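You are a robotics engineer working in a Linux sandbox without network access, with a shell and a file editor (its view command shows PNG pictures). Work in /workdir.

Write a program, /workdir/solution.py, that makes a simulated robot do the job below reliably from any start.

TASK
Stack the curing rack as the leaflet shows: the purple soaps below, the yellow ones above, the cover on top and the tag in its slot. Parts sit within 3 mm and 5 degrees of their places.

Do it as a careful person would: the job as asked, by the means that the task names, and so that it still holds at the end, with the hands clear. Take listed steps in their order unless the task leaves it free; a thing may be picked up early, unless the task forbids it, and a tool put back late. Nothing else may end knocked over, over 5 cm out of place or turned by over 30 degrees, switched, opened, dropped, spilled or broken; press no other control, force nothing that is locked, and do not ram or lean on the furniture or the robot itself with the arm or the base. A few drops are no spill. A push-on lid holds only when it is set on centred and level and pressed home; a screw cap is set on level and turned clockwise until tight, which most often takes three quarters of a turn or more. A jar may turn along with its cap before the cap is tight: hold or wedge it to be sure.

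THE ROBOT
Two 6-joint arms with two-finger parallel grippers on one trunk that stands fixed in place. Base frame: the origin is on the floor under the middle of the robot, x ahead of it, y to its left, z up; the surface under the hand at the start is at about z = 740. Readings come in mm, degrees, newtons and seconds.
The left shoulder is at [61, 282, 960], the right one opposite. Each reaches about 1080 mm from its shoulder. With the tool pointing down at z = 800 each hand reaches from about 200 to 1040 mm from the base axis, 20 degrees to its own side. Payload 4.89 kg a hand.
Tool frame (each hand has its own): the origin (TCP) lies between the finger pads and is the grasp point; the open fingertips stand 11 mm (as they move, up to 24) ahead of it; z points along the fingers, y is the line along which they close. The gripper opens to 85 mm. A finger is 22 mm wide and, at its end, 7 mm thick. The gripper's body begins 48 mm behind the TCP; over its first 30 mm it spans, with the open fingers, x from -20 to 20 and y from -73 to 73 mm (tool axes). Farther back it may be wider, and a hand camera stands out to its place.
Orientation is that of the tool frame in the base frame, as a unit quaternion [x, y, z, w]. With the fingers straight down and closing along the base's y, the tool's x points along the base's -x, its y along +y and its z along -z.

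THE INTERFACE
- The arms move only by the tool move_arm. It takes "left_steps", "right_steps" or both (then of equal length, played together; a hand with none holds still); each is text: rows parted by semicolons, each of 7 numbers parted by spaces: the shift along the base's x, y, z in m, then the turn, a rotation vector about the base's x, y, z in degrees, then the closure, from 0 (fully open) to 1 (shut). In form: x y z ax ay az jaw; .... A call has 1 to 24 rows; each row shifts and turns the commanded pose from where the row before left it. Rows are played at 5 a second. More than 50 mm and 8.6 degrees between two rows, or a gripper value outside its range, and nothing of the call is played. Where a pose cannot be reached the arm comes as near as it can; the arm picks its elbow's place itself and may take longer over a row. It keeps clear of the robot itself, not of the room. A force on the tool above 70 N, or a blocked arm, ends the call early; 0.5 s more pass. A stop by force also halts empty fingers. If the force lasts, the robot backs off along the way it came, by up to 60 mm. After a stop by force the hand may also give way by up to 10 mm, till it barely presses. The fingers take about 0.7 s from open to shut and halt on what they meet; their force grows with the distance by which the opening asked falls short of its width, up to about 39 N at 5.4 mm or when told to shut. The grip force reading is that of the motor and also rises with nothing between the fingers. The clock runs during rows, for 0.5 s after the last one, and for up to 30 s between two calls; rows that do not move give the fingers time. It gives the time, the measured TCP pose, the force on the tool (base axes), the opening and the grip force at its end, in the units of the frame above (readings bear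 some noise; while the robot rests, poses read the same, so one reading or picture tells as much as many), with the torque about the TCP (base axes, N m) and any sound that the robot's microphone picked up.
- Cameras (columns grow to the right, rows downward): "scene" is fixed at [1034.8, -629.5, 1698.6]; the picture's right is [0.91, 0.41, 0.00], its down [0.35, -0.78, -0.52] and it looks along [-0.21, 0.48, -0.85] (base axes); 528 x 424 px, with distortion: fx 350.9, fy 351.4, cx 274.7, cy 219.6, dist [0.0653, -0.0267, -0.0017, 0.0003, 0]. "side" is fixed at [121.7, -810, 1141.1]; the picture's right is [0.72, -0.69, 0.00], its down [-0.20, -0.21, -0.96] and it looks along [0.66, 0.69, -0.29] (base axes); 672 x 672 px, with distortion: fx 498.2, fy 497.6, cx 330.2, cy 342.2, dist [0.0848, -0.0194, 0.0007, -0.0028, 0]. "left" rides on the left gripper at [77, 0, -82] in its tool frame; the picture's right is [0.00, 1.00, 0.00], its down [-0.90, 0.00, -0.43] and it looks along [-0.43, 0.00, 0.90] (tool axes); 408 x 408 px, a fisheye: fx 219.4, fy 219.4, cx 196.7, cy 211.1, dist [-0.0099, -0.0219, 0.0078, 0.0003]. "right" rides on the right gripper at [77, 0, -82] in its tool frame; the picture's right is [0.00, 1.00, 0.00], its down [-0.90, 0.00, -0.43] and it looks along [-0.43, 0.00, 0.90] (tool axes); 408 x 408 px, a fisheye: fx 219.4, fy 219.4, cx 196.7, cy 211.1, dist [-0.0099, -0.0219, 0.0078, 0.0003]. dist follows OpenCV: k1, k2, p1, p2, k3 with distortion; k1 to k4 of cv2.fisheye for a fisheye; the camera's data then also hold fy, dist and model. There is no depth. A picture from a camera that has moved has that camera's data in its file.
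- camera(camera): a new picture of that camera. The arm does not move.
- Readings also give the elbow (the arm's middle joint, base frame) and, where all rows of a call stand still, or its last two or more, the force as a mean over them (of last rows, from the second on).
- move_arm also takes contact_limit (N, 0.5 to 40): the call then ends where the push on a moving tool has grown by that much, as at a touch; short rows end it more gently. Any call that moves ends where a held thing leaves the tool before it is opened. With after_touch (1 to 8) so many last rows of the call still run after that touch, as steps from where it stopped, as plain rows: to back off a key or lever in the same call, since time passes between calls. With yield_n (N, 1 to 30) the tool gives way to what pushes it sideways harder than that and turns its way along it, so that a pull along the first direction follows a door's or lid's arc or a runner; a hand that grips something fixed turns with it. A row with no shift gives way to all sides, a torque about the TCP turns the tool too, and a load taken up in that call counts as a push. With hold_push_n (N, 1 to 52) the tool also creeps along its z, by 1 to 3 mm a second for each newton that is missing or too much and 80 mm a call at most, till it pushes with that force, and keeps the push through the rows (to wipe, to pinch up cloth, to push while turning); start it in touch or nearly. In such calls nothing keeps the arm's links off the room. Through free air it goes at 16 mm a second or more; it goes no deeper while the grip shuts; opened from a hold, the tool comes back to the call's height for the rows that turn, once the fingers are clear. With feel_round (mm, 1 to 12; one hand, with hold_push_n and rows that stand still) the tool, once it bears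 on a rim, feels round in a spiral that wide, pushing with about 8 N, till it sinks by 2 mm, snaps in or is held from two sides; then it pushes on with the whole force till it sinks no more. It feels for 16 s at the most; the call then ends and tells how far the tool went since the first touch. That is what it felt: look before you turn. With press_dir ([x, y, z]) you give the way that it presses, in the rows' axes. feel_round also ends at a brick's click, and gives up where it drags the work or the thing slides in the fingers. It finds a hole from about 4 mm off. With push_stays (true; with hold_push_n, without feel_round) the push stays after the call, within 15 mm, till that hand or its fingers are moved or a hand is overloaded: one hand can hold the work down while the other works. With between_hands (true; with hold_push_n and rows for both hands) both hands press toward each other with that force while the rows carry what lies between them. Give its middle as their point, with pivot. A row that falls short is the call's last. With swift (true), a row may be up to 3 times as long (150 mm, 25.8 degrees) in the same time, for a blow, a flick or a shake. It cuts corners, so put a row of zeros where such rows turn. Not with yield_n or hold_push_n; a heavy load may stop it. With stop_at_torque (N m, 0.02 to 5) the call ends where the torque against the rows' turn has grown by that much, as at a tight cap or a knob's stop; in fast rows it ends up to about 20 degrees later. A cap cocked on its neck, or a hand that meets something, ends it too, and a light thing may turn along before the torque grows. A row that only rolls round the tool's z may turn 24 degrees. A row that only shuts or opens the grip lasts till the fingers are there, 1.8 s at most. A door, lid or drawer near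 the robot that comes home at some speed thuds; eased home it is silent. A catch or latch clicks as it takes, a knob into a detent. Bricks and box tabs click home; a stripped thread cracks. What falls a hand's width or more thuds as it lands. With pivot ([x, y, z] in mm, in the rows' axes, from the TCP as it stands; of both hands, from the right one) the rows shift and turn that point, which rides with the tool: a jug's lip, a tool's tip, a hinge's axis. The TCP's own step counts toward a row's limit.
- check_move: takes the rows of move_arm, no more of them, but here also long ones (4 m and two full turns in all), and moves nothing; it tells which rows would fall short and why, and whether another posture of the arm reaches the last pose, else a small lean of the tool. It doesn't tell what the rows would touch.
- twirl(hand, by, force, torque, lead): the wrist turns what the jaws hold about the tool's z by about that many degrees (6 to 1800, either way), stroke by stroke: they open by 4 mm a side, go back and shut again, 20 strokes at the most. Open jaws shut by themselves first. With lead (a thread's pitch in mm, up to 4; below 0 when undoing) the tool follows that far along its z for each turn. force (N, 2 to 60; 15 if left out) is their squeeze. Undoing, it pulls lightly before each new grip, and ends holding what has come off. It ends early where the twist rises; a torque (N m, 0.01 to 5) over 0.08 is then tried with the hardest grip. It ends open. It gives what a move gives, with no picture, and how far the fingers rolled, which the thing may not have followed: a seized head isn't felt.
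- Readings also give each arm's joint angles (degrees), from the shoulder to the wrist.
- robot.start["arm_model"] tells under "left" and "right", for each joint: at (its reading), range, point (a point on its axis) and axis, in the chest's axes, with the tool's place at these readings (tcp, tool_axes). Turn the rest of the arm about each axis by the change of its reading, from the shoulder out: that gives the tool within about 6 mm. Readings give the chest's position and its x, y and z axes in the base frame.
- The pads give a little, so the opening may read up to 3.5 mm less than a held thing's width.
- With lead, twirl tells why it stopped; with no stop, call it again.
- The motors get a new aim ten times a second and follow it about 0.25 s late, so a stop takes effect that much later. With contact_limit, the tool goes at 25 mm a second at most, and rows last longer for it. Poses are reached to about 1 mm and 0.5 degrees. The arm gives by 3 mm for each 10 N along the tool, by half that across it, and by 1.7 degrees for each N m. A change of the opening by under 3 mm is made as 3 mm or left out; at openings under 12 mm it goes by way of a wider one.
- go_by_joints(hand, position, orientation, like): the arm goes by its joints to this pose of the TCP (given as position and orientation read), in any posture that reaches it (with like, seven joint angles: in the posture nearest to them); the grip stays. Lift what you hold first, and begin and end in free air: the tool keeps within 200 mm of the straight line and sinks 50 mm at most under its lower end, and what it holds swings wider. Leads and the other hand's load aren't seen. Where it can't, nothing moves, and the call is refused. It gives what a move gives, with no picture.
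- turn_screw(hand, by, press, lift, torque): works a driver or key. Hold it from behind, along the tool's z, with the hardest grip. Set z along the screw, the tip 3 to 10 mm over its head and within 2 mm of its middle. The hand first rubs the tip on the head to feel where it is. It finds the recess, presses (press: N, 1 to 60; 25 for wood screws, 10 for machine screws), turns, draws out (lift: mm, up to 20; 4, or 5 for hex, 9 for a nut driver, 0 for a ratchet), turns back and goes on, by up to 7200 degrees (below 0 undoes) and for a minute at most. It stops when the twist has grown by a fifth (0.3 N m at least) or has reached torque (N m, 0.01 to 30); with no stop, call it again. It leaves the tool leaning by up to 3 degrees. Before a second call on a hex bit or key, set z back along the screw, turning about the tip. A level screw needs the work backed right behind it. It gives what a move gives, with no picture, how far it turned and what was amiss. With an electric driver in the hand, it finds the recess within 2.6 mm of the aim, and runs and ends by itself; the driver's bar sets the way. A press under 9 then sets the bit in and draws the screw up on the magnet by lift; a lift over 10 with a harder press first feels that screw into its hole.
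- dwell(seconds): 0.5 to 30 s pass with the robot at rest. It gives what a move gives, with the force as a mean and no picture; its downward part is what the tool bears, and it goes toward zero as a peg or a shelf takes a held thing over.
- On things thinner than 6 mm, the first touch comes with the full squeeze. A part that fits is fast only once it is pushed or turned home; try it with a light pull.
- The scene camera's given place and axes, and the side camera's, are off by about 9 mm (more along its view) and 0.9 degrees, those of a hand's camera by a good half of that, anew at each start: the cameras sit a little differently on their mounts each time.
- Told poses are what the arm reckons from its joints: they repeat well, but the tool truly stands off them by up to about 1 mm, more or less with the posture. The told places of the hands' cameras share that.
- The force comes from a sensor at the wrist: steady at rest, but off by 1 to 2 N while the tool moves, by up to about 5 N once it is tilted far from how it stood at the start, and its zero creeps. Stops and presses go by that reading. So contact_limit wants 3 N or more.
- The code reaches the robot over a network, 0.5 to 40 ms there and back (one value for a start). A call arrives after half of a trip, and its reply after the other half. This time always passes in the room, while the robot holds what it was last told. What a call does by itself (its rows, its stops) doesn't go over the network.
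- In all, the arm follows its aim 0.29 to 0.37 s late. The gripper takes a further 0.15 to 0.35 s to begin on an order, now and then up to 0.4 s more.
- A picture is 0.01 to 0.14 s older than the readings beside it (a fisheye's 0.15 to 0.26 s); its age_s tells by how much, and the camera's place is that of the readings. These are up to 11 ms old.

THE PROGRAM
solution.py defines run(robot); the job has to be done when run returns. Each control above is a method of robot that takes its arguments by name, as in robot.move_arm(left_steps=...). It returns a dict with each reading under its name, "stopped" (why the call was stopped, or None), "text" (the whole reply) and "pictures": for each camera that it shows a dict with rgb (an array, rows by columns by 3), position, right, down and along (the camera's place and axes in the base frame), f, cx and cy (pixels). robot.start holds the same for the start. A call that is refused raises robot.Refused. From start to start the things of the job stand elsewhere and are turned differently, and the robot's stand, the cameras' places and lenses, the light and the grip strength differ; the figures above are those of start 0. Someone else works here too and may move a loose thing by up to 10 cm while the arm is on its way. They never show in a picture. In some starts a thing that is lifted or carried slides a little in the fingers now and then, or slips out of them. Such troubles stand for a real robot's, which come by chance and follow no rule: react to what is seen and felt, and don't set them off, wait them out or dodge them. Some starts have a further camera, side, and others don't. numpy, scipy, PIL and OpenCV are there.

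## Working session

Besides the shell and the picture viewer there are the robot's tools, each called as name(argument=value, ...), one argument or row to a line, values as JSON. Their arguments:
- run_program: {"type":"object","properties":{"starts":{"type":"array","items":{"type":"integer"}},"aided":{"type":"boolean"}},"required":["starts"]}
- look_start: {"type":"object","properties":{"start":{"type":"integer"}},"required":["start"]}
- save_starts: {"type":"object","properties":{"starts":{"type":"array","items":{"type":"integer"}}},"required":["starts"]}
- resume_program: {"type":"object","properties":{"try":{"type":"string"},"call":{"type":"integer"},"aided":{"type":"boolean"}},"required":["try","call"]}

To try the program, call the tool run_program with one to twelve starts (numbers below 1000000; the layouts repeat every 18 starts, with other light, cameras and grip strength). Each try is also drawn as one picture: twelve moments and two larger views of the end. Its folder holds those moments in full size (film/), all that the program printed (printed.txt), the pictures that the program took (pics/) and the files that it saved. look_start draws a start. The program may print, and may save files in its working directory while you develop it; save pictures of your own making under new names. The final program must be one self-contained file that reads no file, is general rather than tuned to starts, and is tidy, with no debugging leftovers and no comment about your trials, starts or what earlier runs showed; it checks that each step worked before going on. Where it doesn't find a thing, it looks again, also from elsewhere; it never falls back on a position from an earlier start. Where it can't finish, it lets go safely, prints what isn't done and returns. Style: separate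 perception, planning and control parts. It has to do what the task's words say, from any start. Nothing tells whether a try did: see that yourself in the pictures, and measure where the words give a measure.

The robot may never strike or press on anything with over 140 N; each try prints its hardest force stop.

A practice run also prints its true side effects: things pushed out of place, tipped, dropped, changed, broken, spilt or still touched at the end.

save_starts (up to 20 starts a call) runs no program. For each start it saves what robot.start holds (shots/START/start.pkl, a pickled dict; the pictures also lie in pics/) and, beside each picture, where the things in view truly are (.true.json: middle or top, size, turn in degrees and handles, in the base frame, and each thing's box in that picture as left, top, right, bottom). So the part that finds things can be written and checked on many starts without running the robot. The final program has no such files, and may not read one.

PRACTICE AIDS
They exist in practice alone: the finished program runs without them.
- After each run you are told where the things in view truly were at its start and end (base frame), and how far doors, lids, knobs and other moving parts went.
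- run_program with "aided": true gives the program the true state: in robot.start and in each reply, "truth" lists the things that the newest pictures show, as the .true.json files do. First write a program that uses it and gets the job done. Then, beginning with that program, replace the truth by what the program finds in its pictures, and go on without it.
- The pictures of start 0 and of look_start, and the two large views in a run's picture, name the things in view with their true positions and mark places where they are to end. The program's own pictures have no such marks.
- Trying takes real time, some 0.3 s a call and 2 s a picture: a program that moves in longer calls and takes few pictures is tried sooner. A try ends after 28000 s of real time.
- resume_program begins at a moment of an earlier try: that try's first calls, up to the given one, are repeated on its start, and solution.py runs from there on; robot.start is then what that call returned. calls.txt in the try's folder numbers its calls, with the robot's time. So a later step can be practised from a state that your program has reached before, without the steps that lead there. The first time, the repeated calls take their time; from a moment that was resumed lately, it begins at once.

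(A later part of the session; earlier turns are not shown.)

View /workdir/tmp/a.png

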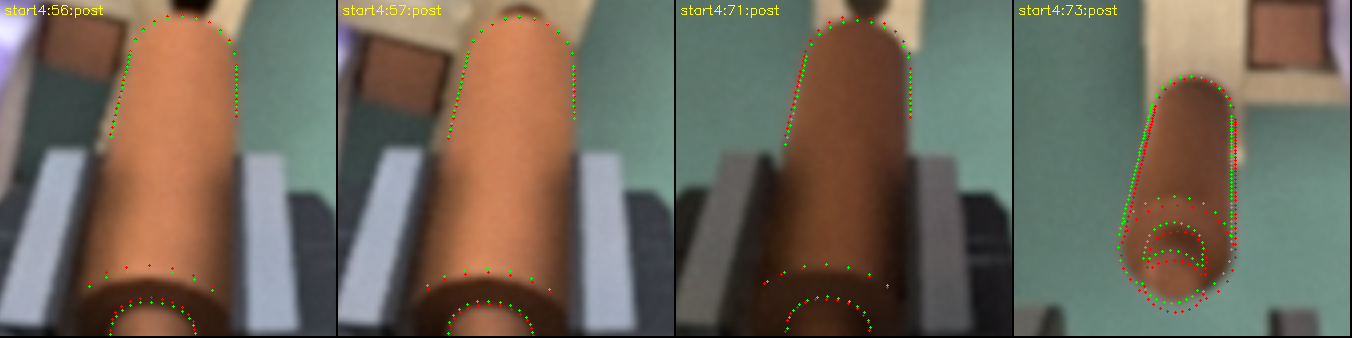

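```bash
cd /workdir; ls dev src runs; wc -l src/*; cat src/00_head.py src/10_geometry.py src/20_models.py
```

```text
dev:
build.sh
dims.py
e1.py
env.py
fake.py
geo0.py
mont.py
show.py
t1.py
t10.py
t11.py
t12.py
t2.py
t3.py
t4.py
t5.py
t6.py
t7.py
t8.py
t9.py
tail.py
xlib.py

runs:
002_start14
003_start14
004_start14
005_start14
006_start14
007_start0
007_start1
007_start11
007_start13
007_start2
007_start4
008_start11
008_start4
009_start11
009_start4

src:
00_head.py
10_geometry.py
20_models.py
30_perception.py
40_planning.py
50_control.py
60_job.py
   22 src/00_head.py
  150 src/10_geometry.py
  335 src/20_models.py
  447 src/30_perception.py
  267 src/40_planning.py
   97 src/50_control.py
  256 src/60_job.py
 1574 total
"""Stacks the soap curing rack: tag, purple soaps, posts, tray, yellow soaps, posts, cover.

The file has five parts: geometry, models, perception, planning and control.
Lengths are in mm and angles in degrees; poses are 4 x 4 matrices in the robot's base frame.
"""
import functools
import itertools
from collections import namedtuple

import cv2
import numpy as np
from scipy.optimize import least_squares
from scipy.spatial.transform import Rotation

HANDS = ("left", "right")
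X, Y, Z = np.eye(3)


class Trouble(Exception):
    """A step did not work."""


# ======================================================================================
# Geometry
# ======================================================================================

def turn(vector):
    """The rotation matrix of a rotation vector in degrees."""
    return cv2.Rodrigues(np.radians(np.asarray(vector, float)))[0]


def turn_of(rotation):
    """The rotation vector, in degrees, of a rotation matrix."""
    return Rotation.from_matrix(rotation).as_rotvec(degrees=True)


def frame(position=(0, 0, 0), rotation=np.eye(3)):
    pose = np.eye(4)
    pose[:3, :3], pose[:3, 3] = rotation, position
    return pose


def inverse(pose):
    return frame(-pose[:3, :3].T @ pose[:3, 3], pose[:3, :3].T)


def apply(pose, points):
    return np.asarray(points, float) @ pose[:3, :3].T + pose[:3, 3]


def moved(pose, shift=(0, 0, 0), spin=(0, 0, 0)):
    """The pose shifted, and turned about its own origin, along the base's axes."""
    return frame(pose[:3, 3] + shift, turn(spin) @ pose[:3, :3])


def difference(pose, goal):
    """The shift and the turn that take a pose to a goal."""
    return goal[:3, 3] - pose[:3, 3], turn_of(goal[:3, :3] @ pose[:3, :3].T)


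def between(start, end, share):
    shift, spin = difference(start, end)
    return moved(start, share * shift, share * spin)


def norm(vector):
    return np.linalg.norm(vector, axis=-1)


def unit(vector):
    vector = np.asarray(vector, float)
    return vector / np.maximum(norm(vector), 1e-12)[..., None]


def cross(a, b):
    """The cross product of two single vectors."""
    return np.array([a[1] * b[2] - a[2] * b[1], a[2] * b[0] - a[0] * b[2], a[0] * b[1] - a[1] * b[0]])


def heading(vector):
    return np.degrees(np.arctan2(vector[1], vector[0]))


def tool_axes(closing, pointing):
    """The orientation of a tool that closes along one direction and points along another."""
    return np.column_stack([cross(closing, pointing), closing, pointing])


class Boxes:
    """Oriented boxes: their middles (n, 3), axes (n, 3, 3) and half sizes (n, 3)."""

    def __init__(self, middle, axes, half):
        self.middle, self.axes, self.half = middle, axes, half

    @classmethod
    def spanning(cls, spans):
        """Axis-aligned boxes from rows of x0, x1, y0, y1, z0, z1."""
        spans = np.array(spans, float).reshape(-1, 3, 2)
        return cls(spans.mean(2), np.tile(np.eye(3), (len(spans), 1, 1)), np.ptp(spans, axis=2) / 2)

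    @classmethod
    def bar(cls, start, end, across, half_across, half_other):
        """One box from a point to another; `across` is square to that line."""
        start, end = np.asarray(start, float), np.asarray(end, float)
        axes = tool_axes(np.asarray(across, float), unit(end - start))
        return cls((start + end)[None] / 2, axes[None],
                   np.array([[half_other, half_across, norm(end - start) / 2]]))

    @classmethod
    def join(cls, many):
        many = list(many) or [cls.spanning([])]
        return cls(*(np.concatenate([getattr(b, key) for b in many]) for key in ("middle", "axes", "half")))

    def __getitem__(self, which):
        return Boxes(self.middle[which], self.axes[which], self.half[which])

    def at(self, pose):
        return Boxes(apply(pose, self.middle), pose[:3, :3] @ self.axes, self.half)

    def grown(self, by):
        return Boxes(self.middle, self.axes, self.half + by)

    def corners(self):
        signs = np.array(list(itertools.product((-1, 1), repeat=3)))
        local = signs * self.half[:, None]
        return (self.middle[:, None] + np.einsum("nij,nkj->nki", self.axes, local)).reshape(-1, 3)

    def gap(self, other, enough=40.0):
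        """The least separation from other boxes, up to `enough`; below zero where they overlap."""
        reach, other_reach = (np.einsum("nij,nj->ni", np.abs(b.axes), b.half) for b in (self, other))
        apart = np.abs(self.middle[:, None] - other.middle) - reach[:, None] - other_reach
        i, j = np.nonzero(apart.max(2) < enough)
        if not len(i):
            return enough
        a, b = self.axes[i].transpose(0, 2, 1), other.axes[j].transpose(0, 2, 1)
        crossed = np.cross(a[:, :, None], b[:, None]).reshape(-1, 9, 3)
        ways = np.concatenate([a, b, unit(crossed) * (norm(crossed) > 1e-3)[..., None]], 1)
        spans = sum((np.abs(ways @ axes.transpose(0, 2, 1)) * half[:, None]).sum(2)
                    for axes, half in ((a, self.half[i]), (b, other.half[j])))
        gaps = np.abs(ways @ (other.middle[j] - self.middle[i])[..., None])[..., 0] - spans
        return min(enough, np.where(spans > 0, gaps, -np.inf).max(1).min())

    def cast(self, origin, rays, round_):
        """Distance, box and normal of the first hit of each ray; `round_` boxes are rods along z."""
        depth, which, normal = np.full(len(rays), np.inf), np.full(len(rays), -1), np.zeros((len(rays), 3))
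        offset = self.middle - origin
        along = rays @ offset.T
        radius = norm(self.half)
        r, b = np.nonzero(((offset ** 2).sum(1) - along ** 2 < radius ** 2) & (along > -radius))
        if not len(r):
            return depth, which, normal
        start = -np.einsum("nji,nj->ni", self.axes, offset)[b]
        way = np.einsum("nji,nj->ni", self.axes[b], rays[r])
        way[np.abs(way) < 1e-9] = 1e-9
        centre, extent = -start / way, self.half[b] / np.abs(way)
        rod = round_[b]
        flat = (way[rod, :2] ** 2).sum(1)
        nearest = -(start[rod, :2] * way[rod, :2]).sum(1) / flat
        inside = self.half[b][rod, 0] ** 2 - ((start[rod, :2] + nearest[:, None] * way[rod, :2]) ** 2).sum(1)
        centre[rod, :2] = nearest[:, None]
        extent[rod, :2] = np.where(inside > 0, np.sqrt(np.abs(inside) / flat), -1.0)[:, None]
        enter, face = (centre - extent).max(1), (centre - extent).argmax(1)
        hits = np.nonzero((enter < (centre + extent).min(1)) & (enter > 0))[0]
        hits = hits[np.argsort(-enter[hits])]
        local = -np.eye(3)[face[hits]] * np.sign(way[hits])
        side = rod[hits] & (face[hits] < 2)
        local[side] = unit((start[hits] + enter[hits, None] * way[hits])[side] * (1, 1, 0))
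        depth[r[hits]], which[r[hits]] = enter[hits], b[hits]
        normal[r[hits]] = np.einsum("nij,nj->ni", self.axes[b[hits]], local)
        return depth, which, normal


# ======================================================================================
# Models: the parts of the kit, the gripper and the arm
# ======================================================================================

RED, TEAL, PURPLE, YELLOW, GREEN, WOOD, CLOTH, DARK = range(8)

BENCH_HEIGHT = 740.0
MAT_THICKNESS = 9.0
MAT_HALF = (170.0, 430.0)
HOLES = [(x, y) for x in (54.0, -54.0) for y in (118.0, -118.0)]
BAYS = (-72.3, -24.1, 24.1, 72.3)
DECK_THICKNESS, BAY_DEPTH = 24.0, 12.0
SLOT_X, SLOT_FLOOR, SLOT_DEPTH = -60.2, 16.0, 14.0
POST_BODY, PIN_LENGTH = 70.0, 11.0
HALF_TURNS = [frame(rotation=turn(180 * axis)) for axis in (X, Y, Z)]


def span(x, y, z):
    """The span of a box; a single number stands for that much to either side."""
    return [edge for side in (x, y, z) for edge in (sorted(side) if np.ndim(side) else (-side, side))]


class Shape:
    """How a kind of part is made, which poses of it look alike, and how it can rest."""

    def __init__(self, name, pieces, hull, alike=(), stances=(np.eye(3),), rounding=0.0):
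        self.name, self.rounding = name, rounding
        self.boxes = Boxes.spanning([piece[1] for piece in pieces])
        self.colours = np.array([piece[0] for piece in pieces])
        self.round = np.array([len(piece) > 2 for piece in pieces])
        self.hull = Boxes.spanning(hull)
        self.alike = [np.eye(4), *alike]
        self.stances = [frame(-apply(frame(rotation=r), self.hull.corners())[:, 2].min() * Z, r)
                        for r in stances]
        self.size = np.ptp(self.hull.corners(), axis=0)
        self.edges = self._edges()
        self.key = self.colours.min()
        self.inside, self.beside = self._marks()

    def _marks(self):
        """Points just inside the pieces of the part's tell-tale colour, and points just beside them."""
        boxes, rods = self.boxes[self.colours == self.key], self.round[self.colours == self.key]
        corners = boxes.grown(9).corners()
        points = np.random.default_rng(0).uniform(corners.min(0), corners.max(0), (20000, 3))
        offsets = np.abs(points[:, None] - boxes.middle)
        offsets[:, rods, 0] = norm(offsets[:, rods, :2])
        outside = (offsets - boxes.half).max(2).min(1)
        return points[(outside > -6) & (outside < -0.5)][:200], points[(outside > 3.5) & (outside < 9)][:200]

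    def _edges(self):
        """Points on the edges, each with the edge's direction: an array (n, 2, 3)."""
        found = []
        step = 2.0 if self.size.max() < 100 else 4.0
        for middle, half, is_rod in zip(self.boxes.middle, self.boxes.half, self.round):
            if is_rod:
                for angle in np.radians(np.arange(0, 360, 15)):
                    out = np.array([np.cos(angle), np.sin(angle), 0.0])
                    found += [(middle + half[0] * out + end * half[2] * Z, np.cross(Z, out))
                              for end in ((1, -1) if half[2] > 1 else (1,))]
                continue
            for axis, first, second in itertools.product(range(3), (-1, 1), (-1, 1)):
                count = int((2 * half[axis] - 2) / step)
                for along in (np.arange(count) - (count - 1) / 2) * step / half[axis]:
                    found.append((middle + half * np.roll((along, first, second), axis), np.eye(3)[axis]))
        return np.array(found)

    def outline(self, eye):
        """The edges, and the sides of the rods, as seen from a point in the part's own frame."""
        found = [self.edges]
        for middle, half in zip(self.boxes.middle[self.round], self.boxes.half[self.round]):
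            towards = (eye - middle) * (1, 1, 0)
            if half[2] > 1 and norm(towards) > half[0]:
                heights = np.arange(1.5 - half[2], half[2] - 1, 2.0)[:, None] * Z
                for side in (-1, 1):
                    out = turn(side * np.degrees(np.arccos(half[0] / norm(towards))) * Z) @ unit(towards)
                    points = middle + half[0] * out + heights
                    found.append(np.stack([points, np.tile(Z, (len(points), 1))], 1))
        return np.concatenate(found)

    def rounded(self, outline, eye):
        """Where the points of an outline appear, for a single block whose edges are rounded."""
        points = outline[:, 0]
        if not self.rounding:
            return points
        outward = np.sign(points) * (1 - outline[:, 1])
        facing = outward * (eye - points)
        crease = (facing >= 0).all(1, keepdims=True)
        weights = np.where(crease, 1.0, np.abs(facing).sum(1, keepdims=True) - np.abs(facing))
        return points + self.rounding * (unit(outward * weights) - outward)


def end_bars(foot):
    top = foot + DECK_THICKNESS
    bars = [(WOOD, span(67, (106 * s, 130 * s), (foot, top))) for s in (-1, 1)]
    return bars + [(DARK, span((x - 5.5, x + 5.5), (y - 5.5, y + 5.5), (top - 0.1, top + 0.02)), "rod")
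                   for x, y in HOLES]


def deck(foot):
    """The pieces and the hull of a frame with four bays, its underside at that height."""
    pieces, hull = end_bars(foot), []
    for s in (-1, 1):
        pieces += [(WOOD, span((43.5 * s, 51.5 * s), 106, (foot, foot + 21))),
                   (WOOD, span((26 * s, 43.5 * s), 106, (foot, foot + BAY_DEPTH)))]
        pieces += [(RED, span((26 * s, 43.5 * s), (y - 9.5, y + 9.5), (foot + BAY_DEPTH, foot + 20)))
                   for y in 48.2 * np.arange(-2, 3)]
        hull += [span(67, (106 * s, 130 * s), (0, foot + DECK_THICKNESS)),
                 span((26 * s, 51.5 * s), 106, (foot, foot + 21))]
    return pieces, hull


def base_shape():
    pieces, hull = deck(10)
    pieces += [(RED, span(67, (106 * s, 130 * s), (0, 10))) for s in (-1, 1)]
    pieces += [(RED, span(x, 44.8, (10, 30))) for x in ((-68.8, SLOT_X - 2.5), (SLOT_X + 2.5, -51.5))]
    pieces += [(RED, span((SLOT_X - 2.5, SLOT_X + 2.5), (38.2 * s, 44.8 * s), (10, 30))) for s in (-1, 1)]
    pieces += [(DARK, span((SLOT_X - 2.5, SLOT_X + 2.5), 38.2, (10, SLOT_FLOOR)))]
    return Shape("base", pieces, hull + [span((-69, -51), 45, (10, 30))])


def cover_shape():
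    handle = span(9, 39.5, (26, 49.5))
    pieces = end_bars(0) + [(WOOD, span((54 * s, 67 * s), 106, (10, 24))) for s in (-1, 1)]
    pieces += [(CLOTH, span(54, 106, (22.5, 23.5))), (RED, span(9.5, 106.5, (23.5, 26))), (RED, handle)]
    return Shape("cover", pieces, [span(67, 130, (0, 26)), handle], HALF_TURNS[2:])


def soap_shape(name, colour):
    return Shape(name, [(colour, span(40, 13, 29))], [span(40, 13, 29)], HALF_TURNS,
                 [np.eye(3), turn(90 * X), turn(90 * Y)], rounding=2.5)


def post_shape():
    end = POST_BODY / 2
    body = span(10, 10, end)
    pins = [span(5, 5, (end * s, (end + PIN_LENGTH) * s)) for s in (-1, 1)]
    seen = [body] + [span(5, 5, (end * s, (end + PIN_LENGTH - 0.8) * s)) for s in (-1, 1)]
    return Shape("post", [(RED, piece, "rod") for piece in seen], [body] + pins, HALF_TURNS[:1],
                 [np.eye(3), turn(90 * Y)])


def plain_shape(name, colour, box, *more):
    return Shape(name, [(colour, box)], [box], *more)


BASE = base_shape()
TRAY = Shape("tray", *deck(0), HALF_TURNS[2:])
COVER = cover_shape()
POST = post_shape()
PURPLE_SOAP, YELLOW_SOAP = soap_shape("purple soap", PURPLE), soap_shape("yellow soap", YELLOW)
TAG = plain_shape("tag", TEAL, span(1, 37.5, 20), (), [np.eye(3), turn(90 * Y)])
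MAT = plain_shape("mat", GREEN, span(*MAT_HALF, (-MAT_THICKNESS, 0)))
TAG_HOLDER = plain_shape("tag holder", WOOD, span(6, 42, (-20, -10)))
POST_HOLDER = Shape("post holder", [(WOOD, span(13, 13, (-46, -36)), "rod")], [span(13, 13, (-46, -36))])
DECKS, SOAPS = (BASE, TRAY, COVER), (PURPLE_SOAP, YELLOW_SOAP)
KIT = {BASE: 1, TRAY: 1, COVER: 1, PURPLE_SOAP: 4, YELLOW_SOAP: 4, POST: 8, TAG: 1}


# The furniture, against the mat: the bench, the shelves at its left end, the board above its back,
# and the room in which the leaflet stands.
BENCH_TOP = Boxes.spanning([span((-212, 700), 625, (-60, -MAT_THICKNESS))])
FURNITURE = Boxes.spanning([span((-600, 800), (640, 1000), (-750, 1500)), span((290, 800), 900, (570, 700))])
LEAFLET = Boxes.spanning([span((0, 200), 290, (0, 300))]).at(frame((215, 0, -MAT_THICKNESS), turn(22 * Y)))

Seat = namedtuple("Seat", "name shape deck place depth")


def level(name, deck_shape, foot, soap, lid):
    """The steps that fill one deck: four soaps, four posts and the deck that goes onto them."""
    top = foot + DECK_THICKNESS
    return [[Seat(f"{soap.name} {n + 1}", soap, deck_shape, (0, y, foot + BAY_DEPTH + soap.size[2] / 2), BAY_DEPTH)
             for n, y in enumerate(BAYS)],
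            [Seat(f"{name} post {n + 1}", POST, deck_shape, (x, y, top + POST_BODY / 2), PIN_LENGTH)
             for n, (x, y) in enumerate(HOLES)],
            [Seat(lid.name, lid, deck_shape, (0, 0, top + POST_BODY), PIN_LENGTH)]]


STEPS = [[Seat("tag", TAG, BASE, (SLOT_X, 0, SLOT_FLOOR + TAG.size[2] / 2), SLOT_DEPTH)],
         *level("lower", BASE, 10, PURPLE_SOAP, TRAY), *level("upper", TRAY, 0, YELLOW_SOAP, COVER)]


class Part:
    """One thing on the bench, where it is believed to be."""

    def __init__(self, shape, pose):
        self.shape, self.pose = shape, pose

    @property
    def position(self):
        return self.pose[:3, 3]

    def hull(self):
        return self.shape.hull.at(self.pose)


class Bench:
    """What is believed to be on the bench: the mat, the kit's parts and the stands they came in."""

    def __init__(self, mat_pose):
        self.mat = Part(MAT, mat_pose)
        self.parts, self.stands = [], []
        self.seated = {}

    def all(self, shape):
        return [part for part in self.parts if part.shape is shape]

    def loose(self, shape):
        return [part for part in self.all(shape) if part not in self.seated.values()]

    def deck_of(self, seat):
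        return self.all(seat.deck)[0]

    def place_of(self, seat):
        return self.deck_of(seat).pose @ frame(seat.place)

    def rack(self):
        """The base and all that has been put onto it."""
        return self.all(BASE) + list(self.seated.values())

    def shift(self, part, pose):
        """Corrects a part's pose; the whole rack goes with one of its decks."""
        together = self.rack() if part.shape in DECKS and part in self.rack() else [part]
        change = pose @ inverse(part.pose)
        for member in together:
            member.pose = change @ member.pose

    def things(self, without=()):
        return [part for part in self.parts + self.stands if part not in without]

    def obstacles(self, without=()):
        """Boxes round everything that a hand must not touch."""
        fixed = Boxes.join([self.mat.shape.hull.grown((4, 4, 0)), BENCH_TOP, FURNITURE, LEAFLET])
        return Boxes.join([fixed.at(self.mat.pose), *(part.hull() for part in self.things(without))])


FULL_OPENING = 85.3


def fingertip(opening):
    """How far the fingertips stand ahead of the TCP; they swing forward as they close."""
    return np.sqrt(57.5 ** 2 - (opening / 2 - 5.65) ** 2) - 33.0


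@functools.lru_cache(maxsize=None)
def fingers(opening):
    """The fingers and their links, in the tool frame; the two pads come first."""
    half, tip = opening / 2, fingertip(opening)
    pads = [span(11, (half * s, (half + 7.5) * s), (tip - 38, tip)) for s in (-1, 1)]
    joints = [span(13.5, ((half + 1) * s, (half + out) * s), (tip - back, tip - front))
              for s in (-1, 1) for out, front, back in ((15, 30, 50), (31, 42, 58))]
    links = []
    for s in (-1, 1):
        knuckle, elbow = (0, (half + 7.5) * s, tip - 44.5), (0, (half + 25.5) * s, tip - 51)
        crank = (0, (62.3 - (42.65 - half) ** 2 / 330) * s, -80 + (42.65 - half) * 0.5)
        links += [Boxes.bar((0, 13.2 * s, -77.5), knuckle, X, 19.5, 6.5), Boxes.bar(crank, elbow, X, 19.5, 8),
                  Boxes.bar((0, 30 * s, -83.5), crank, X, 14, 10)]
    return Boxes.join([Boxes.spanning(pads + joints), *links])


PALM = Boxes.spanning([span(20, 42, (-85, -63)), span(38, 42, (-150, -78))])
CAMERA_ON_TOOL = frame((77, 0, -82), turn(-25.4 * Y) @ turn(90 * Z))
HAND_CAMERA = Boxes.join([Boxes.spanning([span(24, 24, (-28, 4))]).at(CAMERA_ON_TOOL),
                          Boxes.spanning([span((38, 90), 14, (-135, -100))])])


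@functools.lru_cache(maxsize=None)
def gripper(*openings):
    """The room that the hand takes at these openings, with a margin round its body and its camera."""
    return Boxes.join([*map(fingers, openings), PALM.grown(3), HAND_CAMERA.grown(4)])


POINTING_DOWN = np.diag([-1.0, 1.0, -1.0])
Posture = namedtuple("Posture", "wrist angles ease joints")


class Kinematics:
    """One arm, elbow up. Its wrist angles are pitch, lean and roll against the arm's own plane."""

    LEAST_BEND, MOST_BEND = 24.0, 145.0
    LOWEST_ANGLES, HIGHEST_ANGLES = (-55.0, -62.0, -162.0), (95.0, 62.0, 162.0)

    def __init__(self, model, chest):
        points, axes = apply(chest, model["point"]), np.array(model["axis"]) @ chest[:3, :3].T
        tcp, pointing = apply(chest, model["tcp"]), chest[:3, :3] @ np.array(model["tool_axes"])[:, 2]
        across = axes[1]
        self.shoulder = points[0]
        self.upper_arm = norm(np.cross(points[3] - points[1], across))
        self.forearm = norm(np.cross(points[4] - points[3], across))
        self.tool_length = (tcp - points[5]) @ pointing
        wrist = tcp - self.tool_length * pointing
        self.offset = (wrist - self.shoulder) @ across
        self.wrist_length = norm(np.cross(wrist - points[4], across))

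    def _plane(self, wrist):
        """The turn of the arm's plane about the vertical, for a place of the wrist."""
        out = wrist - self.shoulder
        return turn((heading(out) - np.degrees(np.arcsin(np.clip(self.offset / norm(out[:2]), -1, 1)))) * Z)

    def posture(self, tool):
        """The arm's posture for a pose of the tool; its ease is how far it stays from its limits."""
        wrist = tool[:3, 3] - self.tool_length * tool[:3, 2]
        plane = self._plane(wrist)
        own = plane.T @ tool[:3, :3] @ POINTING_DOWN
        angles = np.degrees([-np.arctan2(own[0, 2], own[2, 2]), -np.arcsin(np.clip(own[1, 2], -1, 1)),
                             np.arctan2(own[1, 0], own[1, 1])])
        across, outward = plane[:, 1], unit(plane @ (own[2, 2], 0, -own[0, 2]))
        knuckle = wrist - self.wrist_length * outward
        end = knuckle - self.offset * across
        reach = norm(end - self.shoulder)
        cosine = (reach ** 2 - self.upper_arm ** 2 - self.forearm ** 2) / (2 * self.upper_arm * self.forearm)
        bend = np.degrees(np.arccos(np.clip(cosine, -1, 1)))
        rise = np.degrees(np.arcsin(np.clip(self.forearm * np.sin(np.radians(bend)) / reach, -1, 1)))
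        elbow = self.shoulder + self.upper_arm * turn(-rise * across) @ unit(end - self.shoulder)
        ease = min(bend - self.LEAST_BEND, self.MOST_BEND - bend,
                   *(angles - self.LOWEST_ANGLES), *(self.HIGHEST_ANGLES - angles))
        return Posture(wrist, angles, ease, (elbow, end, knuckle, across, outward))

    def links(self, tool, posture):
        """Boxes round the arm's links."""
        elbow, end, knuckle, across, outward = posture.joints
        inward = np.sign(self.offset) * across
        bars = [(tool[:3, 3] - 150 * tool[:3, 2], posture.wrist - 62 * tool[:3, 2], outward, 44, 44),
                (knuckle - 62 * outward, posture.wrist, across, 44, 44),
                (end - 55 * inward, knuckle, outward, 46, 46),
                (elbow, end, across, 55, 50),
                (self.shoulder + 138 * inward, elbow + 138 * inward, across, 70, 60)]
        return Boxes.join(Boxes.bar(*bar) for bar in bars)

    def tool(self, wrist, angles, height):
        """The pose of the tool with the wrist over a place and the TCP at a height."""
        pitch, lean, roll = angles
        axes = self._plane(wrist) @ turn(-pitch * Y) @ turn(lean * X) @ turn(roll * Z) @ POINTING_DOWN
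        return frame((*(wrist + self.tool_length * axes[:, 2])[:2], height), axes)
```

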